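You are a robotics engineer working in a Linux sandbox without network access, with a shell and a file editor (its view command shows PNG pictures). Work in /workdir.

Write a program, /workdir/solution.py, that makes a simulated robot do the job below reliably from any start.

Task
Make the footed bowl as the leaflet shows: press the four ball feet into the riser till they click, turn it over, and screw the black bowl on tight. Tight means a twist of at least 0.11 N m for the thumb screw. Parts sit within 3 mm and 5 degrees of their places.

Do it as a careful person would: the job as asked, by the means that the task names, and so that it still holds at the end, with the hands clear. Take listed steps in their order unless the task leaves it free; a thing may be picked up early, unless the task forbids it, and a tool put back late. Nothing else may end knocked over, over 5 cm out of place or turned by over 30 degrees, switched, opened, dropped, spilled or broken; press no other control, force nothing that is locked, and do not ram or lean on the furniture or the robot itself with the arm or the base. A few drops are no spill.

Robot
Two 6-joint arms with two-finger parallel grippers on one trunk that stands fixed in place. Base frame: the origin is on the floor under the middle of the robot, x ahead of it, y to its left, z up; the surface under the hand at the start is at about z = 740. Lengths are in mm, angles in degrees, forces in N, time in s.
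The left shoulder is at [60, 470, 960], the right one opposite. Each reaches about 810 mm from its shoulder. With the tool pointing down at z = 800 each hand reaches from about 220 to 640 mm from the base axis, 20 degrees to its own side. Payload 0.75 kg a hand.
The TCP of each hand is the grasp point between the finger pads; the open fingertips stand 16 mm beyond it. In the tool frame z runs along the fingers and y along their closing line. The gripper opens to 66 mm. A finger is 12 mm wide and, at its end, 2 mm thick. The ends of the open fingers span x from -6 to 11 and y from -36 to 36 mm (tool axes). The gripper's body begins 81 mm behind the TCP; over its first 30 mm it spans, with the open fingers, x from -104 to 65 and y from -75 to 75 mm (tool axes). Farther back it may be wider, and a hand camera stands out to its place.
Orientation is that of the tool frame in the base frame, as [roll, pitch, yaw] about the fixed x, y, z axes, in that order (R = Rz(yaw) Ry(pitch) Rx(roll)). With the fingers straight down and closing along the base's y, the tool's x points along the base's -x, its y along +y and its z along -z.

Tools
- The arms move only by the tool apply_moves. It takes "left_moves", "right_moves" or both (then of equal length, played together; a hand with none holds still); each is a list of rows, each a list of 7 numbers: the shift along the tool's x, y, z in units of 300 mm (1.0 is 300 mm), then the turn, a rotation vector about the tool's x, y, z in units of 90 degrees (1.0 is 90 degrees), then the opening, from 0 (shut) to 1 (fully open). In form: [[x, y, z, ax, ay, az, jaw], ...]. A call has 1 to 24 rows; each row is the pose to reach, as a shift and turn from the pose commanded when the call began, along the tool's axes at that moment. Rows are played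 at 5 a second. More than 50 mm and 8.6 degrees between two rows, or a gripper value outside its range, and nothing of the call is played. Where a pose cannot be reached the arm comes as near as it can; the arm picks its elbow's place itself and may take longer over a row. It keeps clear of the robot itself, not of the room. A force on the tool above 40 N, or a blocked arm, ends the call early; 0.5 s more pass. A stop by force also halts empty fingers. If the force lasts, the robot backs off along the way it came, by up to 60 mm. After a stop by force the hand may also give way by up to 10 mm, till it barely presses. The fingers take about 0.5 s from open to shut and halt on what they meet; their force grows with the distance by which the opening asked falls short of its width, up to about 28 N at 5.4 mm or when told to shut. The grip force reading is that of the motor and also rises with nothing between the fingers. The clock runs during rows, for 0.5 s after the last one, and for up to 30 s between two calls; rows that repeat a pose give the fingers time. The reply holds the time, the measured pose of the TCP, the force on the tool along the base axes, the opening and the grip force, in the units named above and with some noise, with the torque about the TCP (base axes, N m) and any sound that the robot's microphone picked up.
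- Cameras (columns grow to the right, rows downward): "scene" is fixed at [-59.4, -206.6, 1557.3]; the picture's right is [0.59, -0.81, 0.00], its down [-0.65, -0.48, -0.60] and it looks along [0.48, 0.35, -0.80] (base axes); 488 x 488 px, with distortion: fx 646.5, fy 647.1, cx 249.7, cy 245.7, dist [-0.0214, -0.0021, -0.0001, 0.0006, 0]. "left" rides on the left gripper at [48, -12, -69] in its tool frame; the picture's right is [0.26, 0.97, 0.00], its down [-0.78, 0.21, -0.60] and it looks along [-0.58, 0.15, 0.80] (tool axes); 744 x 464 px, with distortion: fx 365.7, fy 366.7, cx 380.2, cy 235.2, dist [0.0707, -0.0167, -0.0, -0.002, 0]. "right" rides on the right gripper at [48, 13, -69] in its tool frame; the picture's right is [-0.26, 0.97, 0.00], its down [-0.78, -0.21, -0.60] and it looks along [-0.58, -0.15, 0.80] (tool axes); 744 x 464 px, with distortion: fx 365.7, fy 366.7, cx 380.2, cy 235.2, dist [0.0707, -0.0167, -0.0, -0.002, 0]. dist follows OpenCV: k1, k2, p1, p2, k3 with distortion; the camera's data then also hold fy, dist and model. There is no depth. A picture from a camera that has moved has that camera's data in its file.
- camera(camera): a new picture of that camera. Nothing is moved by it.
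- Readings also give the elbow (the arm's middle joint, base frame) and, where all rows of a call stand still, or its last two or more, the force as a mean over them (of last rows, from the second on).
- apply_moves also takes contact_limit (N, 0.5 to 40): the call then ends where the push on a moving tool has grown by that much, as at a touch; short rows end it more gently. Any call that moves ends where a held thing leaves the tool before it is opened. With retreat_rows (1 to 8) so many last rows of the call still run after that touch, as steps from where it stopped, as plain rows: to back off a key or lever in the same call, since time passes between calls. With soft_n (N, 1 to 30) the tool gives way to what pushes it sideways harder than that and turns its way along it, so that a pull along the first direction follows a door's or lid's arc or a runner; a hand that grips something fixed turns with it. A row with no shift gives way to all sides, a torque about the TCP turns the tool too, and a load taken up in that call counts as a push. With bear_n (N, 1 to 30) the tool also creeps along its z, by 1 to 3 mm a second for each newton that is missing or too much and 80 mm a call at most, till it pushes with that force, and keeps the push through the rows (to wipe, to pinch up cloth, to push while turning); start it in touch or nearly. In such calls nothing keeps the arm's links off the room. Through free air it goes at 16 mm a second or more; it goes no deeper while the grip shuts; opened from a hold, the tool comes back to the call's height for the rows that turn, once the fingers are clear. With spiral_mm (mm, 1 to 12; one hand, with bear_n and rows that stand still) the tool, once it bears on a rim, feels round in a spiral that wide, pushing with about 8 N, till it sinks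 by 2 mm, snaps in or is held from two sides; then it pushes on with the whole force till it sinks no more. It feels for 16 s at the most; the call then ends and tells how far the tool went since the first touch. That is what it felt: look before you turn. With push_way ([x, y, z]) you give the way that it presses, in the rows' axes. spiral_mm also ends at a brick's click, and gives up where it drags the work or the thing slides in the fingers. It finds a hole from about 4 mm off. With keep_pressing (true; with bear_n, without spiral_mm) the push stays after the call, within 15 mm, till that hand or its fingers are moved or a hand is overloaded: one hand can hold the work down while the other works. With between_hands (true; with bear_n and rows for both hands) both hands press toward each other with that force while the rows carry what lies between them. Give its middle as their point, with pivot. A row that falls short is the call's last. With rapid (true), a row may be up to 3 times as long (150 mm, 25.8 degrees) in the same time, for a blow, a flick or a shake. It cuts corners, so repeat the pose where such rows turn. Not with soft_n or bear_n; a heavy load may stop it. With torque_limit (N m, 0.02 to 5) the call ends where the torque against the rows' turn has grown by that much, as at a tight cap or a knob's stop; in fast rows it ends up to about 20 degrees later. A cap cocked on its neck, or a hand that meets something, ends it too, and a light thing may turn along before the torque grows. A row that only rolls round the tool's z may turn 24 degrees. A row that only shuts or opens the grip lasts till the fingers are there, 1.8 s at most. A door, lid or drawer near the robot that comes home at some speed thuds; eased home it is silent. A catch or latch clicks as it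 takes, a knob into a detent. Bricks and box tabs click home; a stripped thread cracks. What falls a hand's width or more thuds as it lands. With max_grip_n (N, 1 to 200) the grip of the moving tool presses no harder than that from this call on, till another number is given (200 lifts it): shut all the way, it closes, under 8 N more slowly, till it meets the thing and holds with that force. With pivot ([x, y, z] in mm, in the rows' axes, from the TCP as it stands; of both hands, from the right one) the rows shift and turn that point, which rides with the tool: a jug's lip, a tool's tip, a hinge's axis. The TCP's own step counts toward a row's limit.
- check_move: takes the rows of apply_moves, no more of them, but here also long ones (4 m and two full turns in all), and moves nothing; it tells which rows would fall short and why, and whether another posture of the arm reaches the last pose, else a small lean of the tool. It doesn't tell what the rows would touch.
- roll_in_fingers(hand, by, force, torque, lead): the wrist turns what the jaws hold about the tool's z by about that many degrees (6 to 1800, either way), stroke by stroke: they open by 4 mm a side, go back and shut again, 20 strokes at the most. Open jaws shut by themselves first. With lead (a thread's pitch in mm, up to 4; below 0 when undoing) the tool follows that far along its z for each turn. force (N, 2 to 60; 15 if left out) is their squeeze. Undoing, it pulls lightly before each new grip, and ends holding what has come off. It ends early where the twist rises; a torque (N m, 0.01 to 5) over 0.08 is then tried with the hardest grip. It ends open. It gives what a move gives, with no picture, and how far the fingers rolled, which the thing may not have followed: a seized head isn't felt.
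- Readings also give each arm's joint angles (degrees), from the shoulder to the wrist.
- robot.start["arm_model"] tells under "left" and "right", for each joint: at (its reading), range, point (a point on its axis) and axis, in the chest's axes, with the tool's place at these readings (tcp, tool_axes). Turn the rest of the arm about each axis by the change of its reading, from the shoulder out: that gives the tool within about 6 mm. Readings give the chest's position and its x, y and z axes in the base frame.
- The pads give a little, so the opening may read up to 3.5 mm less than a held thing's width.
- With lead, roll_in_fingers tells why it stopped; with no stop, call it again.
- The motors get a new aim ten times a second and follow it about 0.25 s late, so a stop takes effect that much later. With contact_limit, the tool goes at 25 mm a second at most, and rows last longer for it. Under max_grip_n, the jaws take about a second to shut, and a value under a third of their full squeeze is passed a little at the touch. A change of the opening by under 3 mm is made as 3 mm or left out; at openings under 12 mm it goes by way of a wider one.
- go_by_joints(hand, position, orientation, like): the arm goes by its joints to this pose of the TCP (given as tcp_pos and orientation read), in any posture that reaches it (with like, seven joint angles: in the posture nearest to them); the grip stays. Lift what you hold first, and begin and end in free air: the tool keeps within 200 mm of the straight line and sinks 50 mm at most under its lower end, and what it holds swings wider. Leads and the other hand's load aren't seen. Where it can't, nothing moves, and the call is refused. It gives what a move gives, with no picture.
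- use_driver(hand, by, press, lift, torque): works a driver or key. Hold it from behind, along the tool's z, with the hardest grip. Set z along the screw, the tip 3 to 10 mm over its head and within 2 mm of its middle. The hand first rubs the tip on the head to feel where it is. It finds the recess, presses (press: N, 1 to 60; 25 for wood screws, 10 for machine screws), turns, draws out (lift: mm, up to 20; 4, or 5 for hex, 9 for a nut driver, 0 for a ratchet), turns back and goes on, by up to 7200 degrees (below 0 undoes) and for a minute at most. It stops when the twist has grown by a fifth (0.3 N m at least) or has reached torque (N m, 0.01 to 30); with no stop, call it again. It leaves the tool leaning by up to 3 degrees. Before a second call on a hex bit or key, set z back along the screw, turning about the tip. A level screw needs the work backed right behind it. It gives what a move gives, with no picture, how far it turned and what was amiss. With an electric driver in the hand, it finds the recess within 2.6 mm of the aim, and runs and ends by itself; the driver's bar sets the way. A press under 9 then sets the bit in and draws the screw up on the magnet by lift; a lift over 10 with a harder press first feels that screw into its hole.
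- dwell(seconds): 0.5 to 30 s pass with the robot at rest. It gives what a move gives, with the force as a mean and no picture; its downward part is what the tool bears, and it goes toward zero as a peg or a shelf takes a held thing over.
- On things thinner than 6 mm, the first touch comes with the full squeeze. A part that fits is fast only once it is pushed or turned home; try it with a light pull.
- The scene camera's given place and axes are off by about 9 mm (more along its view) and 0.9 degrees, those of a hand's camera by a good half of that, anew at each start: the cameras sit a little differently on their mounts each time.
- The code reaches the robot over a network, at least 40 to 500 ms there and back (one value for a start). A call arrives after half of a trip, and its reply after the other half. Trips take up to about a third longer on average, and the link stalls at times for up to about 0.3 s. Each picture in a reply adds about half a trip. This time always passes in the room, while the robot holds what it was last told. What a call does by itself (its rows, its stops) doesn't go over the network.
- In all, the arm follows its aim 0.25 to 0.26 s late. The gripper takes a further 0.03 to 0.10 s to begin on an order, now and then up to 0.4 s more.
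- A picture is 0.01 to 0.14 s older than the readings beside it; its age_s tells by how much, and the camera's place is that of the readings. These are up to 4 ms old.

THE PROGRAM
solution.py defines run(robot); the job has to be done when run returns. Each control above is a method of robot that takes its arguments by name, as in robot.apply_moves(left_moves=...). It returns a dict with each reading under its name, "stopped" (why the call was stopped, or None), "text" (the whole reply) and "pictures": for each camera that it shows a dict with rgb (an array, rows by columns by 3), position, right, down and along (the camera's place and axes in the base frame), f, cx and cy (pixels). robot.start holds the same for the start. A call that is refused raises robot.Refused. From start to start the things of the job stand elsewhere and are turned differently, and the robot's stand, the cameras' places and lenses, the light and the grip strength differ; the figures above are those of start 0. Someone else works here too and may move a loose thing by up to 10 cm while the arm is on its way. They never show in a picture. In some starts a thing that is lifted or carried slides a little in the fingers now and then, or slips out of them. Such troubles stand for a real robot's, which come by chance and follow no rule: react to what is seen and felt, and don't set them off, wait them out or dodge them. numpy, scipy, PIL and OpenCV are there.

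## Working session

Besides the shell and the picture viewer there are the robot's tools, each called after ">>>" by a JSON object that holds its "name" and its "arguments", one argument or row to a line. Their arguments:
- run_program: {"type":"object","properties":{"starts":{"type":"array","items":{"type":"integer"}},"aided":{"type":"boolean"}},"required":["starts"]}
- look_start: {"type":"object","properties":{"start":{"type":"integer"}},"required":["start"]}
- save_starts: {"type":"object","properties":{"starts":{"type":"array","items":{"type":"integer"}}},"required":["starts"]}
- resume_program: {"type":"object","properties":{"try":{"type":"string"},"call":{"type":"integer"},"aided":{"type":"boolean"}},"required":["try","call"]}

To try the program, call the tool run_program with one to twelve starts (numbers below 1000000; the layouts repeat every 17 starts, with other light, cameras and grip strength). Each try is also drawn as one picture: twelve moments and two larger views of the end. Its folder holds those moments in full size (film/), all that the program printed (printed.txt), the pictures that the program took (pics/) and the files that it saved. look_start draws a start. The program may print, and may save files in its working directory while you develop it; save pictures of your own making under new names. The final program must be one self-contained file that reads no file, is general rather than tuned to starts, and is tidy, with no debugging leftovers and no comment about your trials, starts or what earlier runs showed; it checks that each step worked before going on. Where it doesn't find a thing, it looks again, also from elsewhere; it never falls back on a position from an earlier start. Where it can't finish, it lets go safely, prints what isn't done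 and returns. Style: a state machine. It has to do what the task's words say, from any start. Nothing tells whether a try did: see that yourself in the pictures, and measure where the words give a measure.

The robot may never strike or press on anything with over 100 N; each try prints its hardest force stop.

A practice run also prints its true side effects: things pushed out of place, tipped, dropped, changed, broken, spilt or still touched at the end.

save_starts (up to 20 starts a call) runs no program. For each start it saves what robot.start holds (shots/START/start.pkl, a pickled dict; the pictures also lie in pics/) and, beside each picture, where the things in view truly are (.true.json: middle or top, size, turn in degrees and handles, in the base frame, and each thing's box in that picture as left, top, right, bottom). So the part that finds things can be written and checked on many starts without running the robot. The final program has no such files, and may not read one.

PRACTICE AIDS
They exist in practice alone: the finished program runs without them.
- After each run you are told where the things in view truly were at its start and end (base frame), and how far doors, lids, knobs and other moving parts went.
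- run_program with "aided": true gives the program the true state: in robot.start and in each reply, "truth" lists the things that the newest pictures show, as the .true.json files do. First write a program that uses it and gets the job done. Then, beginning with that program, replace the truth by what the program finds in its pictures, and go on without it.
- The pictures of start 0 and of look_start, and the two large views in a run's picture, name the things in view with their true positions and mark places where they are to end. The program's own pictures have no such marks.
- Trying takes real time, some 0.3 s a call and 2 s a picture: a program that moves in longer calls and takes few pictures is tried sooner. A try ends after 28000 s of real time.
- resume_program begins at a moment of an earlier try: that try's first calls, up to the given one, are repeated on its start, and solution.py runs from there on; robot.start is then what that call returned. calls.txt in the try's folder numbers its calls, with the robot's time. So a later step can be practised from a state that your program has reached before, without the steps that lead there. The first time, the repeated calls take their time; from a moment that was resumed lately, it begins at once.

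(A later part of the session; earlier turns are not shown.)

```bash
cd /workdir && sed -n 318,358p parts/60_job.py; echo ......; sed -n 620,860p parts/60_job.py
```

```text
            self.clicked, self.left.popped = [], False
        sockets = socket_places(top, heading)
        strays = [ball for ball in balls_on(view, top)
                  if span(sockets, ball).min() > 7 or (not self.has_clicked(ball) and shows_pin(view, ball))]
        self.heading = heading
        self.filled = np.array([has_ball(view, socket + SEATED * UP) and all(span(socket, ball) > 12 for ball in strays)
                                for socket in sockets])
        self.note_riser(top)
        self.note_feet([foot for foot in self.feet if span(foot, top) > RISER_R] + strays)
        print("riser", top, heading, self.filled, bore is not None, strays)  #dev
        if self.filled.sum() > len(self.clicked):
            return State.PRESS_FEET
        return State.TURN_OVER if self.filled.all() else State.TAKE_FOOT

    def has_clicked(self, socket):
        return any(span(socket, place) < 15 for place in self.clicked)

    def fitter(self, name):
        """The arm that puts a foot into its socket, or the screw into its holder."""
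        return self.left if name == "foot" else self.arm_for(self.holder)

    def fitting_grasp(self, name, centre, way, skip=()):
        """The grasp of a lying thing from behind with which it can be put in at once, or None."""
        tilt = angle_between(way, -UP)
        choices = [(tool_axes(bearing(way), lean, 180), (tilt - lean - 45) / 8)
                   for lean in range(12, 41, 2) if 38 < tilt - lean < 57]
        reach = best_reach(self.room, self.fitter(name), centre, BALL_GRIP, choices, back=55, opening=40, skip=skip)
        return reach if reach and reach.gap > 2 and reach.cost < 5 else None

    def carrying_grasp(self, name, centre, way, skip):
        """The arm and the best grasp by which to lay a thing anew."""
        eye = self.left.cal.mount * [1, 0, 1] - BALL_GRIP - [0, 0, 35]
        choices = [(axes, lean / 40 + 3 * (way @ axes[:, 1]) ** 2 + max(angle_between(way, axes[:, 2]) - 125, 0) / 8
                    + 4 * self.room.hides(centre + axes @ eye, centre))
                   for axes, lean in LEVEL_GRIPS if abs(way @ axes[:, 1]) < (0.65 if name == "foot" else 0.2)]
        if name == "foot":
            choices += [(axes @ rot_x(cant), cost + 2.5) for axes, cost in choices for cant in (-8, 8)]
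        options = [(arm, best_reach(self.room, arm, centre, BALL_GRIP, choices, back=55, opening=40, skip=skip))
                   for arm in (self.left, self.right)]
        options = [(arm, reach) for arm, reach in options if reach]
        if not options:
......
            lowest = [q for q in arm.cal.postures(*poses[-3]) if room.gap(arm, q, 34, RISER_PARTS) > 2]
            for first in arm.cal.postures(*poses[0]) if lowest else []:
                path = line_path(arm, first, *poses)
                gap = min(room.gap(arm, q, 34, RISER_PARTS) for q in path) if path else 0
                if gap > 2:
                    ways.append((max(strain(q) for q in path) + 2 * max(1 - gap / 8, 0), heading, first))
        return sorted(ways, key=lambda way: way[0])

    def lifting_way(self, arm, place, heading, first):
        """The best ball to lift the riser by: cost, ball, its grasp, and the poses on to where the tipping begins."""
        best = None
        for k, socket in enumerate(socket_places(self.riser, self.heading)):
            outward, ball = self.heading + 90 * k, socket + SEATED * UP
            swerve = (heading - outward + 180) % 360 - 180
            for lean in (-25, -12, 0, 12):
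                reach = best_reach(self.room, arm, ball, BALL_GRIP, [(tool_axes(outward, lean), (lean + 25) / 30)],
                                   back=45, opening=36, skip=["riser", ("fitted", k)])
                if reach is None:
                    continue
                start, end = ball - 25 * level(outward), place + TIP_ONTO_RIM[0][0] * level(heading)
                poses = self.ball_poses(start, outward, [(12, 80, lean), (0, 122, max(lean, 0))])
                for share in np.linspace(0.2, 1, 5):
                    poses += self.ball_poses(start + share * (end - start), outward + share * swerve,
                                             [(0, 122, share * TIP_ONTO_RIM[0][2])])
                path = line_path(arm, reach.standoff, (ball - reach.axes @ BALL_GRIP, reach.axes), *poses)
                if path and np.abs(path[-1] - first).max() < 20:
                    cost = reach.cost + max(strain(q) for q in path) + abs(swerve) / 90
                    if not best or cost < best[0]:
                        best = cost, ball, reach, poses
        return best

    def turn_over(self):
        """Lift the riser by a ball, stand it on its rim, and tip it over onto its feet."""
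        arm, best = self.left, None
        for cost, place in self.landings()[:40]:
            if best and cost > best[0] - 1.5:
                break
            for extra, heading, first in self.tipping_ways(arm, place)[:3]:
                lift = self.lifting_way(arm, place, heading, first)
                if lift and (not best or cost + extra + lift[0] < best[0]):
                    best = cost + extra + lift[0], place, heading, *lift[1:]
        if best is None:
            raise Setback("no room to turn the riser over")
        _, place, heading, ball, reach, poses = best
        print("   tip onto", place, heading, "cost %.1f" % best[0], "ball", ball, "lean %.0f" % angle_between(reach.axes[:, 2], -UP))  #dev
        arm.opening = 36
        self.travel(arm, reach.standoff, opening=36)
        view = arm.look()
        seen = fit_ball(view, ball)
        if seen is None:
            raise Setback("the riser is not where it was")
        ball = view.on_level(view.project(seen), ball[2])
        arm.glide(ball - reach.axes @ (BALL_GRIP + [0, 0, 15]), reach.axes, 10)
        self.close_in(arm, reach.axes, BALL_GRIP, ball)
        self.grasp(Hold(arm, "riser", BALL_GRIP, UP), 20, 25.5)
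        self.tipped = True
        self.probe(arm, "gripped")  #dev
        arm.follow(arm.line_to(*poses), 10)
        self.probe(arm, "hanging")  #dev
        arm.follow(arm.line_to(*self.ball_poses(place, heading, TIP_ONTO_RIM)), 6)
        self.probe(arm, "on rim")  #dev
        arm.follow(arm.line_to(*self.ball_poses(place, heading, TIP_OVER)), 6, push=3.0)
        self.probe(arm, "over")  #dev
        arm.follow(arm.line_to(*self.ball_poses(place, heading, TIP_DOWN)), 6)
        self.probe(arm, "down")  #dev
        self.held = None
        arm.grip(34, 3)
        self.probe(arm, "open")  #dev
        arm.follow(arm.line_to(*self.ball_poses(place, heading, SLIP_OUT)), 6)
        self.probe(arm, "out")  #dev
        self.turned = True
        self.note_riser(at_height(place, STANDING_TOP))
        return State.CHECK_TOP

    def check_top(self):
        """See that the riser stands on its feet, and measure it."""
        view = self.look_at(self.left, self.riser, 225)
        top = fit_riser(view, self.riser, 45.0)
        if top is None or balls_on(view, top - 11 * UP):
            raise Setback("the riser does not stand on its feet")
        self.note_riser(top)
        print("top", top, find_insert(view, top, 6.0))  #dev
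        return State.TAKE_BOWL

    # ---- the bowl

    def sight_bowl(self):
        """The middle of the bowl's rim and its axis, from two sides; also sees whether the screw is in it."""
        if "bowl" not in self.room.things:
            raise Setback("the bowl was not seen")
        views = self.look_twice(self.room.things["bowl"][0], 215, self.left)
        rim, axis, share = fit_bowl(views, self.room.things["bowl"][0], UP, 14.0, 15.0)
        print("bowl", rim, axis * 57.3, share * 100)  #dev
        if share < 0.5:
            raise Setback("the bowl is not where it was")
        self.screw_in = self.bowl_on and "screw" not in self.room.things and self.screw_stands(views, rim, axis)
        holes = [(view, find_bowl_hole(view, rim - BOWL_FLOOR * axis, axis, 5.0)) for view in views]
        holes = [(view, view.project(hole)) for view, hole in holes if hole is not None and not self.screw_in]
        if holes:
            rim, axis, _ = fit_bowl(views, rim, axis, 4.0, 5.0, more=lambda top, way: np.tile(np.concatenate(
                [view.project(top - BOWL_FLOOR * way) - pixel for view, pixel in holes]), 4))
        print("    ", rim, axis * 57.3, len(holes), self.screw_in)  #dev
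        self.note_bowl(rim)
        return rim, axis

    def screw_stands(self, views, rim, axis):
        """Whether the screw stands in the bowl's hole; if it lies in the bowl, its place is noted."""
        top = rim - (BOWL_ON_RISER - SCREW_SET + SCREW_TRAVEL / 2) * axis
        pose = find_screw(views, top, rim[2] - BOWL_FLOOR, 28.0)
        if pose and (abs(pose[1][2]) < 0.7 or span(pose[0], top) > 10):
            self.note_screw(pose[0] - HEAD_H / 2 * pose[1])
            return False
        return has_head(views, top - 2 * axis)

    def take_bowl(self):
        """Pick the bowl up by its wall."""
        arm, best = self.left, None
        rim, axis = self.sight_bowl()
        for lean in (0, 10, 20, 30):
            grasp = rot_y(WALL_SLOPE) @ tool_axes(90, lean)
            hold = Hold(arm, "bowl", WALL_GRIP - WALL_SPOT @ grasp, -UP @ grasp)
            choices = [(swing(UP, axis) @ rot_z(heading) @ grasp, abs(lean - 10) / 12) for heading in range(0, 360, 15)]
            reach = best_reach(self.room, arm, rim, hold.centre, choices, back=50, margin=20, opening=28, skip=["bowl"])
            onward = reach and self.seating_reach(hold)
            if onward and (not best or reach.cost + onward.cost < best[0]):
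                best = reach.cost + onward.cost, reach, hold
        if best is None:
            raise Setback("the bowl stands where the hand cannot take it")
        _, reach, hold = best
        print("   grasp cost %.1f" % best[0], reach.axes[:, 2], hold.centre)  #dev
        arm.opening = 28
        self.travel(arm, reach.standoff, opening=28)
        rim, _, share = fit_bowl([arm.look()], rim, axis, 6.0, 1.0)
        print("   again", rim, share * 100)  #dev
        if share < 0.6:
            raise Setback("the bowl is not where it was")
        arm.glide(rim - reach.axes @ (hold.centre + [0, 0, 20]), reach.axes, 10)
        self.close_in(arm, reach.axes, hold.centre, rim)
        self.grasp(hold, 0.5, 9)
        self.bowl_on = False
        del self.room.things["bowl"]
        tcp, axes = arm.pose()
        hold.centre, hold.way = WALL_GRIP + BOWL_DROOP @ (hold.centre - WALL_GRIP) - [0, 2, 0], BOWL_DROOP @ hold.way
        arm.glide(tcp + 70 * UP, swing(axes @ hold.way, -UP) @ axes, 8)
        return State.SET_BOWL

    def seating_reach(self, hold):
        return best_reach(self.room, hold.arm, self.riser, hold.tip, hold.upright(15), rise=40, margin=20,
                          opening=28, skip=["riser", "bowl"], load=hold.load)

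    def measure_bowl(self, usual):
        """See how the bowl sits in the hand."""
        held = self.held
        held.centre, held.way = fit_held_bowl(held.arm.look(), *usual) or (held.centre, held.way)
        print("   in hand", held.centre, held.way * 57.3, "foot", held.tip, held.arm.width)  #dev

    def sight_riser_past_bowl(self):
        held = self.held
        arm = held.arm
        reach = best_reach(self.room, arm, self.riser, arm.cal.mount + 225 * PAST_BOWL, held.upright(15),
                           margin=20, opening=28, load=held.load)
        if reach is None:
            raise Setback("no place to look at the riser from")
        self.travel(arm, reach.standoff, 15.0)
        top = find_insert(arm.look(), self.riser, 25.0)
        print("   riser", top, "was", self.riser)  #dev
        if top is None:
            raise Setback("the riser is not where it was")
        self.note_riser(top)

    def set_bowl(self):
        """Dip the near edge of the held bowl's foot into the riser's seat, draw it to the wall, and lower the rest."""
        held = self.held
        arm, usual = held.arm, (held.centre, held.way)
        self.sight_riser_past_bowl()
        self.measure_bowl(usual)
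        reach = self.seating_reach(held)
        if reach is None:
            raise Setback("the bowl cannot be brought to the riser")
        self.travel(arm, reach.standoff, 15.0)
        draw = level(bearing(reach.axes @ (WALL_GRIP - held.centre)))

        def pose(height, along, tilt):
            """The tool's pose with the foot's near edge that far over the riser and along from its seated place."""
            way = unit(-UP - np.tan(np.radians(tilt)) * draw)
            axes = swing(reach.axes @ held.way, way) @ reach.axes
            foot = self.riser + height * UP + (FOOT_R + along) * draw - FOOT_R * swing(-UP, way) @ draw
            return foot - axes @ held.tip, axes

        for height in (20, 7):
            self.measure_bowl(usual)
            tcp, axes = pose(height, -8, 8)
            self.close_in(arm, axes, held.tip, tcp + axes @ held.tip)
        self.probe(arm, "over", ("black bowl", "round riser"), held.tip)  #dev
        for key in ((-4.5, -8, 8), (-4.5, 9, 8), (-3.5, 9, 3)):
            arm.glide(*pose(*key), 3)
            self.probe(arm, "seat", ("black bowl", "round riser"), held.tip)  #dev
        self.let_go(26)
        self.bowl_on, self.insert_offset = True, -2 * draw
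        self.note_riser(self.riser + 5 * draw)
        self.note_bowl(at_height(self.riser, BOWL_ON_RISER))
        return State.CHECK_BOWL

    def check_bowl(self):
        """See that the bowl sits level in the seat."""
        rim, axis = self.sight_bowl()
        if rim[2] < BOWL_ON_RISER - 15:
            raise Setback("the bowl is not on the riser")
        if not self.screw_in and angle_between(axis, UP) > 2.6 + 0.3 * self.retakes:
            self.retakes += 1
            return State.TAKE_BOWL
        self.note_riser(at_height(rim, STANDING_TOP))
        return State.TIGHTEN if self.screw_in else State.TAKE_SCREW

    # ---- the screw

    def screw_reach(self, hold):
        return best_reach(self.room, hold.arm, at_height(self.riser, SCREW_SET - SCREW_H), hold.tip, hold.upright(15),
                          rise=60, margin=20, opening=36, skip=["riser", "bowl"])

    def sight_screw(self, place):
        """The middle of the screw's head and the way it points, if it stands in its holder or lies near a place."""
        views, floor = self.look_twice(place, 165), self.room.floor(place)
        top = find_standing_screw(views, at_height(place, SCREW_TOP), 20.0, 6.0) if floor <= MAT_Z else None
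        print("   screw", top, fit_screw.last)  #dev
        if top is not None:
            self.holder = at_height(top, SCREW_TOP - COLLAR_DEPTH)
            self.note_screw(at_height(top, SCREW_TOP - HEAD_H / 2), HEAD_H / 2)
            return self.room.things["screw"][0], -UP
        pose = self.turned and find_screw(views, at_height(place, SCREW_TOP), floor, 20.0)
        print("   loose screw", pose, fit_screw.last)  #dev
        if not pose:
            return None
        self.note_screw(pose[0] - HEAD_H / 2 * pose[1])
        return self.room.things["screw"][0], -pose[1]

    @staticmethod
    def sight_head(arm, top, slack, height_slack):
        """The middle of the top of the upright screw's head."""
        top = find_standing_screw([arm.look()], top, slack, height_slack)
        print("   head", top, fit_screw.last)  #dev
```

```bash
cd /workdir && sed -n 860,1140p parts/60_job.py
```

```text
        print("   head", top, fit_screw.last)  #dev
        if top is None:
            raise Setback("the screw is not where it was")
        return top

    def take_screw(self):
        """Draw the thumb screw out of its holder by its head; one that lies loose is first put back there."""
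        seen = "screw" in self.room.things and self.sight_screw(self.room.things["screw"][0])
        if not seen or self.holder is None:
            self.room.things.pop("screw", None)
            raise Setback("the screw was not seen")
        if seen[1][2] > -1:
            return self.take_loose_screw(*seen)
        top, best = at_height(self.holder, SCREW_TOP), None
        for arm in (self.left, self.right):
            for lean in (24, 32):
                hold = Hold(arm, "screw", HEAD_GRIP, -UP @ tool_axes(0, lean))
                choices = [(tool_axes(heading, lean), lean / 16) for heading in range(0, 360, 15)]
                reach = best_reach(self.room, arm, top - HEAD_H / 2 * UP, HEAD_GRIP, choices, rise=35, back=20,
                                   opening=44, skip=["screw"])
                onward = reach and self.screw_reach(hold)
                if onward and (not best or reach.cost + onward.cost < best[0]):
                    best = reach.cost + onward.cost, reach, hold
        if best is None:
            raise Setback("the screw stands where no hand can take it")
        _, reach, hold = best
        arm = hold.arm
        print("screw", arm.side, "cost %.1f" % best[0], hold.way)  #dev
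        arm.opening = 44
        self.travel(arm, reach.standoff, opening=44)
        for height, slack in ((16, 10.0), (0, 4.0)):
            top = self.sight_head(arm, top, slack, 0.3)
            self.close_in(arm, reach.axes, HEAD_GRIP, top + (height - HEAD_H / 2) * UP)
        self.grasp(hold, 21, 27.5)
        del self.room.things["screw"]
        arm.shift(16 * UP, 4)
        arm.shift(35 * UP)
        return State.SET_SCREW

    def take_loose_screw(self, middle, way):
        way = unit(way * [1, 1, abs(way[2]) > 0.2])

        def sight(view, guess):
            pose = fit_screw([view], [(guess - HEAD_H / 2 * way, -way)], np.array([6.0, 6.0, 0.4]), 4.0)
            print("   loose", pose, fit_screw.last)  #dev
            if pose is None:
                raise Setback("the screw is not where it was")
            return pose[0] - HEAD_H / 2 * pose[1]

        fitting = self.pick_up("screw", "screw", middle, way, sight)
        del self.room.things["screw"]
        self.measure_screw(self.held.arm.look())
        return State.STAND_SCREW if fitting else State.LAY_DOWN

    def measure_screw(self, view):
        """See how the screw sits in the hand; it may have slid or swung between the pads."""
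        held = self.held
        tcp, axes = view.tool
        guesses = [(held.centre + [x, 0, z], held.way) for x in (0, -7, 7) for z in (0, -7, 7)]
        guesses += [(held.centre, rot_y(angle) @ held.way) for angle in (-18, 18)]
        poses = [(tcp + axes @ (centre - HEAD_H / 2 * way), -axes @ way) for centre, way in guesses]
        pose = fit_screw([view], poses, 4.0, 6.0)
        if pose:
            held.centre, held.way = (pose[0] - HEAD_H / 2 * pose[1] - tcp) @ axes, -pose[1] @ axes
        print("   in hand", held.centre, held.way * 57.3, held.tip, fit_screw.last)  #dev

    def stand_screw(self):
        """Stand the held screw in its holder."""
        held = self.held
        arm = held.arm
        reach = best_reach(self.room, arm, at_height(self.holder, SCREW_TOP - SCREW_H + 2), held.tip, held.upright(15),
                           rise=35, back=30, opening=38)
        if reach is None:
            raise Setback("the screw cannot be brought to its holder")
        self.travel(arm, reach.standoff, 25.0)
        mouth = find_hole(arm.look(), self.holder, HOLDER_HOLE_R, 10.0)
        if mouth is None:
            raise Setback("the screw's holder is not where it was")
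        _, mouth = self.feel_into(mouth, reach.axes, 7.0,
                                  lambda view, guess: find_hole(view, guess, HOLDER_HOLE_R, 4.0))
        self.let_go(38)
        self.note_screw(at_height(mouth, SCREW_TOP - HEAD_H / 2), HEAD_H / 2)
        return State.CHECK_BOWL

    def set_screw(self):
        """Put the screw through the bowl's floor and stand it in the riser's thread."""
        held = self.held
        arm, reach = held.arm, self.screw_reach(held)
        if reach is None:
            raise Setback("the screw cannot be brought to the bowl")
        self.travel(arm, reach.standoff, 25.0)
        view = arm.look()
        rim, _, share = fit_bowl([view], at_height(self.riser, BOWL_ON_RISER), UP, np.array([8.0, 8.0, 0.5]), 0.3)
        print("   rim", rim, share * 100)  #dev
        if share < (0.2 if span(rim, self.riser) < 6 else 0.4):
            raise Setback("the bowl is not where it was")
        self.measure_screw(view)
        if angle_between(held.way, UP) > 38:
            return State.STAND_SCREW
        mouth, axes = at_height(rim, BOWL_ON_RISER - BOWL_FLOOR), swing(reach.axes @ held.way, -UP) @ reach.axes
        arm.glide(mouth + 26 * UP - axes @ held.tip, axes, 8)
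        seen = find_bowl_hole(arm.look(), mouth, UP, 5.0)
        tip, mouth = self.feel_into(mouth if seen is None else seen, axes, 3.0,
                                    lambda view, guess: find_bowl_hole(view, guess, UP, 2.5))
        for step in range(6):
            tip.circle(mouth + self.insert_offset - 5 * UP, step)
            print("      ", tip.place() - mouth)  #dev
        tip.aim(at_height(mouth + self.insert_offset, tip.place()[2]))
        self.probe(arm, "set", ("thumb screw", "black bowl", "round riser"), held.tip)  #dev
        self.held, self.screw_in = None, True
        arm.grip(40, 3)
        arm.shift(70 * UP)
        return State.TIGHTEN

    def over_screw(self, top):
        """Bring a hand straight over the screw with its wrist wound back; gives the arm and its own friction."""
        def cost(option):
            arm, q = option
            return strain(q * [1, 1, 1, 1, 1, 0]) + abs(q[5] + 157 * HANDED[arm.side]) / 5 + (arm is self.right)

        options = [(arm, q) for arm in (self.left, self.right) for heading in range(0, 360, 5)
                   if arm.cal.postures(top - 12 * UP, tool_axes(heading))
                   for q in arm.cal.postures(top + 50 * UP, tool_axes(heading)) if abs(q[3]) < 90]
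        if not options:
            raise Setback("no hand reaches straight over the screw")
        arm, q = min(options, key=cost)
        arm.opening = 44
        self.travel(arm, q, opening=44)
        return arm, np.mean([arm.twist(5.5, rest=1) for _ in range(4)])

    @staticmethod
    def stroke(arm, idle):
        """Turn the held head on by a stroke, or till it is tight; gives the angle and the last twist."""
        turned, twists = 0.0, [0.0] * 3
        while turned < STROKE and np.mean(twists[-3:]) < TIGHT_TWIST:
            by = min(15.0 if twists[-1] > 0.1 else 45.0, STROKE - turned)
            twists.append(arm.twist(by, rest=1) - idle)
            turned += by
        print("   stroke", turned, "idle %.3f" % idle, *("%.2f" % t for t in twists[3:]), arm.reading("wrist_force"), arm.width)  #dev
        return turned, np.mean(twists[-3:])

    def tighten(self):
        """Turn the screw stroke by stroke, pressing down so that the riser does not turn along."""
        top = at_height(self.riser, SCREW_SET - SCREW_TRAVEL / 2)
        arm, idle = self.over_screw(top)
        axes = tool_axes(bearing(-arm.pose()[1][:, 0]))
        top = self.sight_head(arm, top, 7.0, 2.0)
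        self.close_in(arm, axes, TWIST_GRIP, top + 13 * UP)
        push, heights = 15.0, []
        while not self.tight:
            top = self.sight_head(arm, top, 4.0, 1.0)
            heights.append(top[2])
            if len(heights) > 16:
                raise Setback("the screw does not go in")
            self.close_in(arm, axes, TWIST_GRIP, top - HEAD_H / 2 * UP)
            arm.shut_on("screw", 21, 27.5)
            if len(heights) % 4 == 0 and heights[-4] - heights[-1] < 0.8 and top[2] > SCREW_SET - 2:
                head = Feeler(arm, axes, TWIST_GRIP)
                for step in range(10):
                    head.circle(top - HEAD_H / 2 * UP, step)
            for share in (0.5, 1.0):
                arm.step(arm.goal, share * push, TWIST_GRIP)
            turned, twist = self.stroke(arm, idle)
            self.probe(arm, "turned", ("thumb screw", "round riser"), TWIST_GRIP)  #dev
            arm.step(arm.goal)
            stiff = twist >= (TIGHT_TWIST if push < 25 else 0.13)
            self.tight = stiff and top[2] < max(SCREW_SET, heights[0]) - 2.6
            if stiff and not self.tight:        # stuck high up, so cross-threaded: turn it out again
                arm.twist(-turned)
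                turned = 0.0
            arm.grip(31, 2)                     # wider, the fingertips would jam in the bowl's floor
            arm.shift(7 * UP, 6)
            if not self.tight:
                arm.opening, push = 40, min(push + 5 * (twist > 0.08), 25.0)
                for _ in range(2):
                    arm.twist(-turned / 2)
        arm.shift(70 * UP)
        self.note_riser(at_height(top, STANDING_TOP))
        self.note_bowl(at_height(top, BOWL_ON_RISER))
        return State.FINISH

    def finish(self):
        """See that the bowl stands level with the screw in it, and take the hands away."""
        _, axis = self.sight_bowl()
        if not self.screw_in or angle_between(axis, UP) > 5:
            self.tight = False
            raise Setback("the bowl is not screwed on")
        self.park(self.left)
        self.park(self.right)
        return State.DONE

    # ---- setbacks

    def withdraw(self, arm):
        """Take a hand up out of the work, with what it still holds."""
        if arm.astray:
            arm.go_by_joints(arm.q)
        held = self.held if self.held and self.held.arm is arm else None
        if held and held.name == "riser" and arm.width > held.width / 2:
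            arm.shift(min(MAT_Z + 92 - arm.where(BALL_GRIP)[2], 0) * UP, 6)
        if held and (arm.width < held.width / 2 or held.name == "riser"):
            self.held = held = None
        tcp, axes = arm.pose()
        if tcp[2] < BOWL_ON_RISER + 20:
            if not held and arm.opening == 0:
                arm.grip(min(arm.width + 10, FULL_OPEN), 3)
            arm.back_off(55, [UP, -axes[:, 2]] if held or self.bowl_on else [unit(UP - axes[:, 2]), UP, -axes[:, 2]])

    def put_down(self):
        """Put the held bowl or screw back where it was taken from, or lay a foot or a screw held askew on the mat."""
        held = self.held
        if held.name == "bowl":
            arm = held.arm
            tcp, axes = arm.cal.tool(held.home)
            self.travel(arm, (line_path(arm, held.home, (tcp + 60 * UP, axes)) or [held.home])[-1], 15.0)
            self.close_in(arm, axes, np.zeros(3), tcp + 15 * UP)
            arm.glide(tcp, axes, 4)
            self.let_go(held.width + 18)
        elif held.name == "screw" and angle_between(held.way, UP) < 57:
            self.stand_screw()
        else:
            self.lay_down()

    def recover(self):
        """Get the hands clear, put down what they hold, and look afresh."""
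        for arm in (self.left, self.right):
            arm.failed_at.append(arm.pose())
            self.withdraw(arm)
        if self.held:
            self.put_down()
        return State.SURVEY

    def give_up(self):
        for step in (self.recover, lambda: self.park(self.left), lambda: self.park(self.right)):
            self.attempt(step)

    def report(self, checked):
        feet_fast = (len(self.clicked) >= 4 or self.turned) and not self.left.popped
        steps = {"the four feet pressed into the riser": feet_fast, "the riser turned over": self.turned,
                 "the bowl set on the riser": self.bowl_on, "the screw tightened": self.tight,
                 "the last check": checked}
        undone = [step for step, done in steps.items() if not done]
        print("Not done: " + ", ".join(undone) if undone else "Done: the footed bowl is made.")

    def attempt(self, step):
        """What a step returns, or None after a setback."""
        try:
            return step()
        except (Setback, self.robot.Refused, ValueError, cv2.error) as trouble:
            if not isinstance(trouble, Setback): print(traceback.format_exc())  #dev
            print("Setback in %s: %s" % (step.__name__, trouble))
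            self.setbacks += 1
            return None

    def run(self):
        state = State.SURVEY
        furthest = 0
        for _ in range(200):
            self.entering(state)  #dev
            state = self.attempt(getattr(self, state.name.lower())) or State.RECOVER
            progress = len(self.clicked) + self.turned + self.bowl_on + self.screw_in
            if progress > furthest:
                furthest, self.setbacks = progress, 0
                self.left.failed_at, self.right.failed_at = [], []
            if state is State.DONE or self.setbacks >= 8:
                break
        if state is not State.DONE:
            self.give_up()
        self.report(state is State.DONE)


def run(robot):
    Job(robot).run()
```

```bash
cd /workdir && grep -n -A32 "CHECK_RISER #350" runs/050_start81/trace.txt | cut -c1-200; sed -n 350,372p runs/050_start81/calls.txt | cut -c1-200; ls runs/050_start81/pics | sed -n 1,400p | tr '\n' ' ' | cut -c1-3000
```

```text
93:-- CHECK_RISER #350 t584
94-riser [425.1  17.  767. ] 42.0 [ True  True  True  True] True []
95--- TURN_OVER #353 t591
96-   tip onto [445.1  17.  754. ] 0 cost 9.1 ball [450.6 -11.2 778. ] lean 12
97--- CHECK_TOP #367 t631
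98-Setback in check_top: the riser does not stand on its feet
99--- RECOVER #370 t637
100--- SURVEY #370 t637
101-left 6 views 6 on grid 4 unseen 0 39
102-right 4 views 4 on grid 4 unseen 1 28
103-bowl [365. 165. 799.] 1.0
104-riser [475.  15. 767.] 0.923428868116052
105-gold [ 478.8 -179.9  780. ]
106--- CHECK_RISER #392 t679
107-riser [474.6  17.3 767. ] 0.0 [ True  True  True  True] True []
108--- TURN_OVER #396 t697
109-Setback in turn_over: no room to turn the riser over
110--- RECOVER #396 t697
111--- SURVEY #396 t697
112-left 6 views 6 on grid 4 unseen 2 36
113-right 5 views 5 on grid 4 unseen 0 3
114-bowl [365. 175. 799.] 0.9970005268851916
115-riser [475.  15. 767.] 0.9004899405218938
116-gold [ 478.9 -176.8  780. ]
117--- CHECK_RISER #420 t742
118-riser [474.6  17.3 767. ] 0.0 [ True  True  True  True] True []
119--- TURN_OVER #424 t760
120-Setback in turn_over: no room to turn the riser over
121--- RECOVER #424 t760
122--- SURVEY #424 t760
123-left 6 views 6 on grid 4 unseen 0 26
124-right 4 views 4 on grid 4 unseen 0 20
125-bowl [375. 165. 799.] 0.9904260765347215
350 584.1 s apply_moves
351 589.6 s apply_moves
352 590.8 s apply_moves
353 590.9 s camera
354 599.2 s apply_moves
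355 601.8 s apply_moves
356 601.9 s camera
357 603.8 s apply_moves
358 605.6 s apply_moves
359 606.6 s apply_moves
360 608.0 s apply_moves
361 613.4 s apply_moves
362 616.0 s apply_moves
363 618.2 s apply_moves
364 620.8 s apply_moves
365 624.6 s apply_moves
366 626.0 s apply_moves
367 630.8 s apply_moves
368 636.2 s apply_moves
369 637.4 s apply_moves
370 637.5 s camera
371 640.1 s apply_moves
372 640.2 s camera
000_left.json 000_left.png 000_right.json 000_right.png 000_scene.json 000_scene.png 003_left.json 003_left.png 006_left.json 006_left.png 008_left.json 008_left.png 011_left.json 011_left.png 013_left.json 013_left.png 016_left.json 016_left.png 019_left.json 019_left.png 023_left.json 023_left.png 025_left.json 025_left.png 029_right.json 029_right.png 032_right.json 032_right.png 034_right.json 034_right.png 037_right.json 037_right.png 039_right.json 039_right.png 042_right.json 042_right.png 045_right.json 045_right.png 047_right.json 047_right.png 050_right.json 050_right.png 054_right.json 054_right.png 058_left.json 058_left.png 061_left.json 061_left.png 065_left.json 065_left.png 067_left.json 067_left.png 070_left.json 070_left.png 074_left.json 074_left.png 078_left.json 078_left.png 084_left.json 084_left.png 088_left.json 088_left.png 092_left.json 092_left.png 094_left.json 094_left.png 099_left.json 099_left.png 102_left.json 102_left.png 105_left.json 105_left.png 108_left.json 108_left.png 131_left.json 131_left.png 133_left.json 133_left.png 137_left.json 137_left.png 139_left.json 139_left.png 141_left.json 141_left.png 147_left.json 147_left.png 151_left.json 151_left.png 158_left.json 158_left.png 161_left.json 161_left.png 164_left.json 164_left.png 166_left.json 166_left.png 171_left.json 171_left.png 173_left.json 173_left.png 176_left.json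 176_left.png 178_left.json 178_left.png 203_left.json 203_left.png 207_right.json 207_right.png 210_right.json 210_right.png 213_right.json 213_right.png 215_right.json 215_right.png 220_right.json 220_right.png 224_right.json 224_right.png 230_left.json 230_left.png 234_left.json 234_left.png 238_left.json 238_left.png 240_left.json 240_left.png 244_left.json 244_left.png 247_left.json 247_left.png 250_left.json 250_left.png 252_left.json 252_left.png 268_left.json 268_left.png 286_left.json 286_left.png 319_left.json 319_left.png 323_right.json 323_right.png 326_right.json 326_right.png 328_right.json 328_right.png 330_right.json 330_right.png 335_right.json 335_right.png 340_right.json 340_right.png 348_left.json 348_left.png 352_left.json 352_left.png 355_left.json 355_left.png 357_left.json 357_left.png 362_left.json 362_left.png 364_left.json 364_left.png 367_left.json 367_left.png 370_left.json 370_left.png 397_left.json 397_left.png 400_left.json 400_left.png 415_left.json 415_left.png 417_left.json 417_left.png 419_left.json 419_left.png 421_left.json 421_left.png 425_left.json 425_left.png 427_left.json 427_left.png 429_left.json 429_left.png 432_right.json 432_right.png 434_right.json 434_right.png 436_right.json 436_right.png 438_right.json 438_right.png 443_left.json 443_left.png 445_left.json 445_left.png 447_left.json 447_left.png 449_left.json 449_left.png 451_left.json 451_left.png 454_left.json 454_left.png 456_left.json 456_left.png 460_right.json 460_right.png 462_right.json 462_right.png 464_right.json 464_right.png 466_right.json 466_right.png 468_right.json 468_r
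```

```bash
cd /workdir && cat dev/harness.py dev/tail.py dev/build.py dev/ed.py; cat parts/50_room.py
```

```text
import pickle, time
class Logged:
    """wraps the robot, logs every call"""
    def __init__(s,robot):
        s._r=robot; s.start=robot.start; s.Refused=robot.Refused; s.f=open('log.pkl','wb'); s.n=0; s.truth=robot.start.get('truth'); s.t=0
        pickle.dump(('start',{},robot.start),s.f)
    def note(s,kind,obj): pickle.dump(('note:'+kind,obj,None),s.f); s.f.flush()
    def __getattr__(s,name):
        f=getattr(s._r,name)
        def g(**k):
            s.n+=1
            try: r=f(**k)
            except s.Refused as e:
                pickle.dump((name,k,{'refused':str(e)}),s.f); print('REFUSED',name,e); raise
            if r.get('truth'): s.truth=r['truth']
            s.t=r.get('time',s.t)
            pickle.dump((name,k,{a:b for a,b in r.items() if a!='pictures'}),s.f); s.f.flush(); return r
        return g
    def thing(s,n): return [t for t in s.truth if t['name']==n]
def load(run):
    with open(f'/workdir/runs/{run}/log.pkl','rb') as f:
        while True:
            try: yield pickle.load(f)
            except (EOFError,pickle.UnpicklingError): return
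def views(run,keep=lambda k:True,balance=True):
    import numpy as np, cv2, core, functools
    V=core.View
    out=[]; gains={}
    for name,k,r in load(run):
        if name=='start' and balance and int(run[:3])<=44:
            class R: start=r
            try: gains={s:core.Arm(R,s,dict(r)).balance for s in ('left','right')}
            except Exception: pass
        if name=='note:view' and keep(k):
            v=V.__new__(V); d=k.pop('v')
            if 'rgb' in d: v.raw=d.pop('rgb'); v.gain=np.float32(gains.get(k['side'],1.0))
            v.__dict__.update(d); v.tag=k['tag']; v.side=k['side']; v.truth=k['truth']; v.info=k; out.append(v)
    return out
def sheet(path,ims,cols,sc=1.0):
    import numpy as np, cv2
    ims=[cv2.resize(np.clip(i if i.ndim==3 else np.dstack([i]*3),0,255).astype(np.uint8),None,fx=sc,fy=sc,interpolation=cv2.INTER_AREA if sc<1 else cv2.INTER_CUBIC) for i in ims]
    h=max(i.shape[0] for i in ims);w=max(i.shape[1] for i in ims)
    ims=[np.pad(i,((0,h-i.shape[0]+1),(0,w-i.shape[1]+1),(0,0))) for i in ims]
    while len(ims)%cols: ims.append(np.zeros_like(ims[0]))
    cv2.imwrite(path,np.vstack([np.hstack(ims[i:i+cols]) for i in range(0,len(ims),cols)])[...,::-1])
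def snap(path,obj,G):
    class P(pickle.Pickler):
        def persistent_id(s,o):
            if isinstance(o,Logged): return ('robot',)
            if isinstance(o,type) and G.get(o.__name__) is o and o.__module__ in('<run_path>','core'): return ('class',o.__name__)
    with open(path,'wb') as f: P(f).dump(obj)
def unsnap(path,G,robot):
    class U(pickle.Unpickler):
        def persistent_load(s,p): return robot if p[0]=='robot' else G[p[1]]
    with open(path,'rb') as f: job=U(f).load()
    for a in (job.left,job.right):
        d=a.blank.__dict__; a.__dict__.setdefault('popped',False)
        if 'rgb' in d: d['raw']=d.pop('rgb').astype('uint8'); d['gain']=1.0
    return job
def joint_log(run,side='left',aimed=None):
    """per apply_moves: n, q, command, torque, reply"""
    import numpy as np, core
    from core import Arm, linkage, joints_at, jacobian, turn
    L=list(load(run)); st=L[0][2]
    class R: start=st
    rd=dict(st); a=Arm(R,side,rd); c=a.aimed if aimed is None else aimed; n=0; out=[]
    for name,k,r in L[1:]:
        if name.startswith('note'): continue
        n+=1
        if name=='go_by_joints' and k['hand']==side and 'refused' not in r: c=np.delete(np.array(k['like']),2)
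        if name!='apply_moves' or side+'_moves' not in k or 'refused' in r: continue
        p,Rm=linkage(side,c)[:2]
        cs=[c]
        for row in k[side+'_moves']:
            c=joints_at(side,p+Rm@np.array(row[:3])*300,Rm@turn(np.array(row[3:6])*90),c); cs.append(c)
        rd.update(r); q=a.q; J=jacobian(side,q)
        F=np.array(r.get(side+'_mean force',r[side+'_wrist_force'])); M=np.array(r[side+'_moment'])
        tau=np.degrees(J[:3].T@np.array(r[side+'_wrist_force']))/1000+J[3:].T@M
        out.append(dict(cs=np.array(cs),n=n,q=q,c=c,tau=tau,sag=a.sag(q),F=F,r=r,k=k))
    return out
def scatter(X,Y,W=None,title='',size=300,line=False):
    import numpy as np, cv2
    X=np.array(X,float);Y=np.array(Y,float); im=np.full((size,size,3),255,np.uint8)
    f=lambda v,A:(v-A.min())/max(np.ptp(A),1e-9)*(size-50)+35
    for A,h in ((X,0),(Y,1)):
        st=10**np.floor(np.log10(max(np.ptp(A),1e-9))); st*=0.2 if np.ptp(A)/st<1.6 else 0.5 if np.ptp(A)/st<4 else 1
        for t in np.arange(np.ceil(A.min()/st),np.floor(A.max()/st)+1)*st:
            p=int(f(t,A))
            if h: cv2.line(im,(30,size-p),(size,size-p),(220,)*3); cv2.putText(im,'%g'%round(t,4),(0,size-p),0,.35,(0,0,0))
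            else: cv2.line(im,(p,0),(p,size-25),(220,)*3); cv2.putText(im,'%g'%round(t,4),(p-8,size-10),0,.35,(0,0,0))
    P=[(int(f(x,X)),size-int(f(y,Y))) for x,y in zip(X,Y)]
    for i,p in enumerate(P):
        w=0 if W is None else W[i]; cv2.circle(im,p,2 if line else 3,(int(255*max(w,0)),int(160*(1-abs(w))),int(255*max(-w,0))),-1)
        if line and i: cv2.line(im,P[i-1],p,(120,)*3)
    cv2.putText(im,title,(40,12),0,.45,(0,0,0)); return im
import sys; sys.path.insert(0,'/workdir/dev')
from harness import Logged, snap, unsnap
import traceback, time, builtins
np.set_printoptions(precision=1,suppress=True,linewidth=200)
RESUME=None; STOP=None; _trace=open('trace.txt','w'); _brief=[]
def print(*a):
    builtins.print(*a,file=_trace,flush=True); s=' '.join(map(str,a))
    if s.startswith(('Setback','Not done','Traceback','Done','!')): _brief.append(s[-700:] if s.startswith('Trace') else s[:130])
_look=Arm.look
def look(arm):
    v=_look(arm); w=copy.copy(v); w.__dict__.pop('soft',None); w.__dict__.pop('light',None)
    f=sys._getframe(1); tag=f.f_code.co_name+'<'+f.f_back.f_code.co_name
    arm.robot.note('view',dict(tag=tag,side=arm.side,v=w.__dict__,truth=arm.robot.truth,width=arm.width,n=arm.robot.n,frame=arm.cal.frame(arm.cal.x),fits=(arm.cal.grid_fits,arm.cal.finger_fits))); return v
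Arm.look=look
class Halt(Exception): pass
def entering(job,state):
    n=job.robot.n; print('--',state.name,'#%d'%n,'t%.0f'%job.robot.t); snap('%03d_%s.state'%(n,state.name),job,globals())
    if state.name==STOP: raise Halt
def probe(job,arm,tag,names=('round riser',),point=None):
    if job.robot.start.get('truth') is None: return
    arm.look(); p,R=arm.pose()
    print('   .',tag,'#%d'%job.robot.n,p+R@(BALL_GRIP if point is None else point),'F',arm.reading('wrist_force'),'w',arm.width,[(t['centre'],t['tilt'],t['yaw']) for t in job.robot.truth if t['name'] in names])
Job.entering=entering; Job.probe=probe
def run(robot):
    robot=Logged(robot)
    if RESUME:
        job=unsnap('/workdir/runs/'+RESUME+'.state',globals(),robot); robot.n=int(RESUME.split('/')[1].split('_')[0])
        if 'PATCH' in globals(): PATCH(job)
        first=State[RESUME.split('/')[1].split('_',1)[1]]
        def once(): del job.survey; return first
        if 'EXPERIMENT' not in globals(): job.survey=once
        Job.entering=lambda j,s: None if 'survey' in j.__dict__ else entering(j,s)
    else: job=Job(robot)
    try: EXPERIMENT(job) if 'EXPERIMENT' in globals() else job.run()
    except Halt: pass
    except Exception: print(traceback.format_exc())
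    import resource; print('peak',resource.getrusage(0).ru_maxrss//1024,'MB')
    builtins.print('\n'.join(_brief[-6:]))
import glob,sys,re
src=''.join(open(f).read() for f in sorted(glob.glob('/workdir/parts/*.py'))).rstrip()+'\n'
open('/workdir/dev/core.py','w').write(src)
if len(sys.argv)>1:
    if sys.argv[1]=='final':
        src=''.join(l for l in src.splitlines(True) if not l.rstrip().endswith('#dev'))
    else:
        src+='\n\n'+open('/workdir/dev/tail.py').read()+'\n'+'\n'.join(sys.argv[2:])+'\n'
    open('/workdir/solution.py','w').write(src)
P='/workdir/parts/'
def sub(f,a,b):
    s=open(P+f).read(); assert s.count(a)==1,(f,a[:60],s.count(a)); open(P+f,'w').write(s.replace(a,b))
def func(f,name,new):
    """replace a function or method by name (new='' deletes)"""
    import re
    L=open(P+f).read().split('\n'); idx=[i for i,l in enumerate(L) if re.match(r'\s*def %s\('%name,l)]; assert len(idx)==1,(f,name,idx)
    i=idx[0]; ind=len(L[i])-len(L[i].lstrip()); j=i+1
    while j<len(L) and (not L[j].strip() or len(L[j])-len(L[j].lstrip())>ind): j+=1
    while not L[j-1].strip(): j-=1
    if not new:
        while j<len(L) and not L[j].strip(): j+=1
    L[i:j]=new.strip('\n').split('\n') if new else []
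    open(P+f,'w').write('\n'.join(L))

# ---------------------------------------------------------------------- room

FINGER_BALLS = np.array([[1, 1, 13.5, 2.5], [6.5, 1, 13.5, 2.5], [-2, 2.5, 3, 3.5], [7, 2.5, 3, 3.5],
                         [-7, 5, -10, 5], [10, 5, -10, 5], [-12, 9, -25, 8], [14, 9, -25, 8], [1, 14, -25, 8],
                         [-14, 14, -45, 12], [16, 14, -45, 12], [-14, 14, -60, 12], [16, 14, -60, 12]])
BODY_BALLS = np.array([[x, y, -81, 13] for x in (-19, 19) for y in np.linspace(-64, 64, 7)]
                      + [[54, y, z, 9] for y in (-17, 0, 17) for z in (-75, -90)]
                      + [[x, y, z, 10] for x in (-107, -88, -69) for y in (-19, 0, 19) for z in (-99, -121)]
                      + [[0, 0, z, 42] for z in (-125, -160, -200)])


class Room:
    """What stands on the table, for keeping clear of it."""

    CELL, CORNER, SHAPE = 2.5, np.array([100.0, -520.0]), (260, 470)
    MAT_WIDTH, MAT_DEPTH = 535.0, 362.5         # the depth is that in front of the leaflet
    LEAFLET_LEAN, LEAFLET_TOP, CLUTTER_TOP = 36.0, 1020.0, 768.0
    STAND_FRONT, STAND_TOP, OUTSIDE_TOP = 184.0, 840.0, 810.0

    def __init__(self):
        rows, cols = np.indices(self.SHAPE)
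        self.cells = np.dstack([self.CORNER[0] + self.CELL * rows, self.CORNER[1] + self.CELL * cols,
                                np.full(self.SHAPE, MAT_Z)])
        self.bare, self.shown = np.zeros(self.SHAPE, bool), np.zeros(self.SHAPE, bool)
        self.mat_near, self.mat_middle, self.leaflet_foot = 200.0, 150.0, 540.0
        self.to_clutter = np.zeros(self.SHAPE)
        self.things = {}

    def cells_in(self, views):
        """The cells that some pictures show, and those of them that one shows as bare mat."""
        shown, bare = np.zeros(self.SHAPE, bool), np.zeros(self.SHAPE, bool)
        for view in views:
            pixels = view.project(self.cells)
            here = view.shows(pixels) & (length(self.cells - view.pos) < 2.2 * (view.pos[2] - MAT_Z))
            shown |= here
            bare |= here & (sample(mat_mask(view).astype(np.float32), pixels) > 0.5)
        return shown, bare

    def take_in(self, view):
        shown, bare = self.cells_in([view])
        self.shown |= shown
        self.bare |= bare
        self.update()

    def offset_of(self, views):
        """The shift by whole squares of the grid that lays the edges in these pictures on those seen before."""
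        def edges(shown, bare):
            inner = ndimage.binary_erosion(shown, iterations=4)
            return np.array(np.gradient(ndimage.gaussian_filter(bare.astype(float), 1.2))) * inner

        old, new = edges(self.shown, self.bare), edges(*self.cells_in(views))

        def match(squares):
            moved = np.roll(new, np.multiply(squares, round(GRID_PITCH / self.CELL)), (1, 2))
            return np.prod(np.maximum(np.sum(old * moved, (1, 2)), 1))

        print("match", sorted((-int(match((i, j))), i, j) for i in range(-4, 5) for j in range(-4, 5))[:3])  #dev
        second, best = sorted(((i, j) for i in range(-4, 5) for j in range(-4, 5)), key=match)[-2:]
        return GRID_PITCH * np.array(best) if match(best) > 1.6 * match(second) else None

    def map_out(self, views):
        """Begin the map anew; place the mat, and the leaflet that stands on it, by the largest patch seen bare."""
        shown, bare = self.cells_in(views)
        patches = ndimage.label(ndimage.binary_opening(bare, iterations=2))[0]
        mat = patches == np.bincount(patches.ravel(), patches.ravel() > 0).argmax()
        xs, ys = self.cells[:, 0, 0], self.cells[0, :, 1]
        window = np.ones(round(self.MAT_WIDTH / self.CELL))
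        middle = ys[np.convolve(np.minimum(mat.sum(0), 40), window, "same").argmax()]
        wide = xs[mat[:, np.abs(ys - middle) < 180].sum(1) > 30]
        if not 100 < len(wide) < 220:
            raise Setback("the mat was not made out")
        self.shown, self.bare = shown, bare
        self.mat_middle, self.leaflet_foot = middle, wide[-1] + self.CELL
        self.mat_near = max(wide[0], self.leaflet_foot - self.MAT_DEPTH)
        self.update()

    def update(self):
        clutter = (self.inside_mat(self.cells) > 8) & ~ndimage.binary_closing(self.bare)
        self.to_clutter = ndimage.distance_transform_edt(~clutter) * self.CELL

    def clear_round(self, point, radius):
        self.bare |= span(self.cells, point) < radius
        self.update()

    def inside_mat(self, points):
        """How far points lie inside the mat's near and side edges."""
        return np.minimum(points[..., 0] - self.mat_near, self.MAT_WIDTH / 2 - np.abs(points[..., 1] - self.mat_middle))

    def to_leaflet(self, points):
        x, y, z = np.moveaxis(points, -1, 0)
        lean = np.radians(self.LEAFLET_LEAN)
        face = (self.leaflet_foot - x) * np.cos(lean) + (z - MAT_Z) * np.sin(lean)
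        return np.maximum.reduce([face, np.abs(y - self.mat_middle) - 220, z - self.LEAFLET_TOP])

    def to_bowl(self, points):
        """The distance of points from the bowl's wall; for points under the table, as seen from above."""
        if "bowl" not in self.things:
            return np.full(points.shape[:-1], np.inf)
        rim, radius, top = self.things["bowl"]
        out, z = span(points, rim), points[..., 2]
        wall = np.abs(np.hypot(out, 1.2 * np.maximum(2 * rim[2] - top - z, 0)) - radius + 6) - 6
        return np.where(z < TABLE_Z, out - radius, np.maximum(wall, z - top))

    def hides(self, eye, point):
        """Whether the leaflet, the bowl or the screw stands between an eye and a thing's middle."""
        line = np.linspace(eye, point + 15 * unit(eye - point), 50)
        screw = self.things.get("screw", [point])[0]
        if span(screw, point) > 25 and length(line - screw).min() < HEAD_R + 6:
            return True
        return min(self.to_leaflet(line).min(), self.to_bowl(line).min() - 3) < 0

    def within_work(self, points):
        near = np.minimum(*(span(points, shoulder) for shoulder in SHOULDER.values()))
        return ((points[..., 0] > self.STAND_FRONT) & (np.abs(points[..., 1]) < 520) & (near < 700)
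                & (self.to_leaflet(points) > 5))

    def floor(self, point):
        """The height of what a small thing at this place rests on."""
        for name, reach, depth in (("bowl", 45, BOWL_FLOOR), ("riser", RISER_R, 0)):
            if name in self.things and span(point, self.things[name][0]) < reach:
                return self.things[name][0][2] - depth
        return MAT_Z if self.inside_mat(point) > -6 else TABLE_Z

    def to_things(self, points, skip=()):
        """The distance of points from everything that stands on the table."""
        index = np.clip(((points[..., :2] - self.CORNER) / self.CELL).round().astype(int), 0, np.array(self.SHAPE) - 1)
        z = points[..., 2]
        gaps = [self.to_leaflet(points) - 6,
                np.maximum(self.MAT_WIDTH / 2 + 150 - np.abs(points[..., 1] - self.mat_middle), z - self.OUTSIDE_TOP),
                np.maximum(self.to_clutter[index[..., 0], index[..., 1]] - 2, z - self.CLUTTER_TOP)]
        for name, (centre, radius, top) in self.things.items():
            if name not in skip:
                gaps.append(self.to_bowl(points) if name == "bowl"
                            else np.maximum(span(points, centre) - radius, z - top))
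        return np.minimum.reduce(gaps)

    def gap(self, arm, q, opening=None, skip=(), load=None):
        """The least distance of the hand, and of balls that stand for its load, from the room."""
        tcp, axes = arm.cal.tool(q)
        finger = FINGER_BALLS + [0, (arm.width if opening is None else opening) / 2, 0, 0]
        balls = np.vstack([finger, finger * [1, -1, 1, 1], BODY_BALLS] + ([] if load is None else [load]))
        points = tcp + balls[:, :3] @ axes.T
        floor = points[:, 2] - np.where(self.inside_mat(points) > -5, MAT_Z, TABLE_Z)
        floor += np.where(balls[:, 3] < 4, 2 * (floor - balls[:, 3]), 0)     # fingertips may work close to it
        rotation, shift = arm.cal.frame(arm.cal.x)
        stand = np.maximum((points - shift) @ rotation[:, 0] - self.STAND_FRONT, points[:, 2] - self.STAND_TOP)
        return (np.minimum.reduce([self.to_things(points, skip), floor, stand]) - balls[:, 3]).min()


def strain(q):
    """A cost for postures near a joint's limit, the stretched arm or the straight wrist."""
    margin = np.minimum(q - JOINT_LOW, JOINT_HIGH - q)
    return np.sum(np.maximum(1 - margin / 15, 0) ** 2) * 4 + 6 * max(1 - abs(q[4]) / 25, 0) ** 2


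def line_path(arm, start, *poses):
    """Joint angles along straight ways from a posture through (TCP, axes) poses, or None."""
    path = [start]
    for tcp, axes in poses:
        p, r = arm.cal.tool(path[-1])
        twist = turn_of(axes @ r.T)
        parts = int(max(length(tcp - p) / 12, length(twist) / 4)) + 1
        for share in np.arange(1, parts + 1) / parts:
            options = arm.cal.postures(p + share * (tcp - p), turn(share * twist) @ r, JOINT_RESERVE)
            q = min(options, key=lambda o: np.abs(o - path[-1]).max(), default=None)
            if q is None or np.abs(q - path[-1]).max() > 30:
                return None
            path.append(q)
    return path[1:]


def wrist_flip(a, b):
    """If the wrist straightens between two postures: two more between which that joint alone moves."""
    if a[4] * b[4] >= 0:
        return []
    middle = a + (b - a) * a[4] / (a[4] - b[4])
    return [np.r_[middle[:4], np.clip(q[4], -18, 18), middle[5]] for q in (a, b)]


def free_path(room, arm, start, goal, **hand):
    """A way through joint space from one posture to another that keeps clear of the room, or None."""
    def raised(q, up):
        tcp, axes = arm.cal.tool(q)
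        return [q] + (up and line_path(arm, q, (tcp + up * UP, axes)) or [])

    ends = room.gap(arm, start, **hand), room.gap(arm, goal, **hand)
    best, widest = None, min(*ends, 8.0) - 2
    for up, rise, fold in ((0, 0, 0), (0, 8, 0), (0, 16, 4), (50, 0, 0), (0, 25, 10), (50, 16, 4), (0, 35, 15),
                           (110, 0, 0), (110, 16, 4), (50, 35, 15), (0, 50, 20), (110, 50, 20)):
        out, back = raised(start, up), raised(goal, up)[::-1]
        lifted = np.clip(np.array([out[-1], back[0]]) + [0, -rise, fold, 0, 0, 0], JOINT_LOW + 1, JOINT_HIGH - 1)
        corners = [*out, lifted[0], *wrist_flip(*lifted), lifted[1], *back]
        path = np.vstack([np.linspace(a, b, int(np.abs((b - a) * [1, 1, 1, 0.5, 0.5, 0.5]).max() / 1.5) + 2)[1:]
                          for a, b in zip(corners, corners[1:])])
        excused = np.minimum(*(gap - 2 + 1.5 * np.abs(path - q).max(1) for gap, q in zip(ends, (start, goal))))
        gaps = np.array([room.gap(arm, q, **hand) for q in path])
        narrowest = gaps[gaps < excused].min(initial=35.0)
        if narrowest > widest:
            best, widest = path, narrowest
        if widest >= 35:
            break
    return best


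@dataclass
class Reach:
    """The tool's axes at a piece of work, and the posture from which the way in to it is free."""
    cost: float
    axes: np.ndarray
    standoff: np.ndarray
    gap: float


def best_reach(room, arm, point, grip_at, choices, rise=0.0, back=0.0, margin=8.0, **hand):
    """The best of (tool axes, cost) choices for bringing a point of the tool to a place, or None.

    The way in comes along the tool's z for `back` mm, then straight down for `rise` mm.
    """
    now, options = arm.q, []
    for axes, cost in choices:
        tcp = point - axes @ grip_at
        options += [(cost + strain(q) + arm.misgiving(tcp, axes) + np.abs(q - now).max() / 400, q, tcp, axes)
                    for q in arm.cal.postures(tcp, axes)]
    best = None
    for cost, q, tcp, axes in sorted(options, key=lambda o: o[0]):
        if best and cost >= best.cost:
            break
        gap = room.gap(arm, q, **hand)
        cost += 3 * max(1 - gap / margin, 0) ** 2
        if gap < 0 or (best and cost >= best.cost):
            continue
        way_out = line_path(arm, q, (tcp + rise * UP, axes), (tcp + rise * UP - back * axes[:, 2], axes))
        if way_out and min(room.gap(arm, w, **hand) for w in way_out) > min(gap, 5) - 1:
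            cost += strain(way_out[-1]) / 2
            if not best or cost < best.cost:
                best = Reach(cost, axes, way_out[-1], gap)
    return best
```

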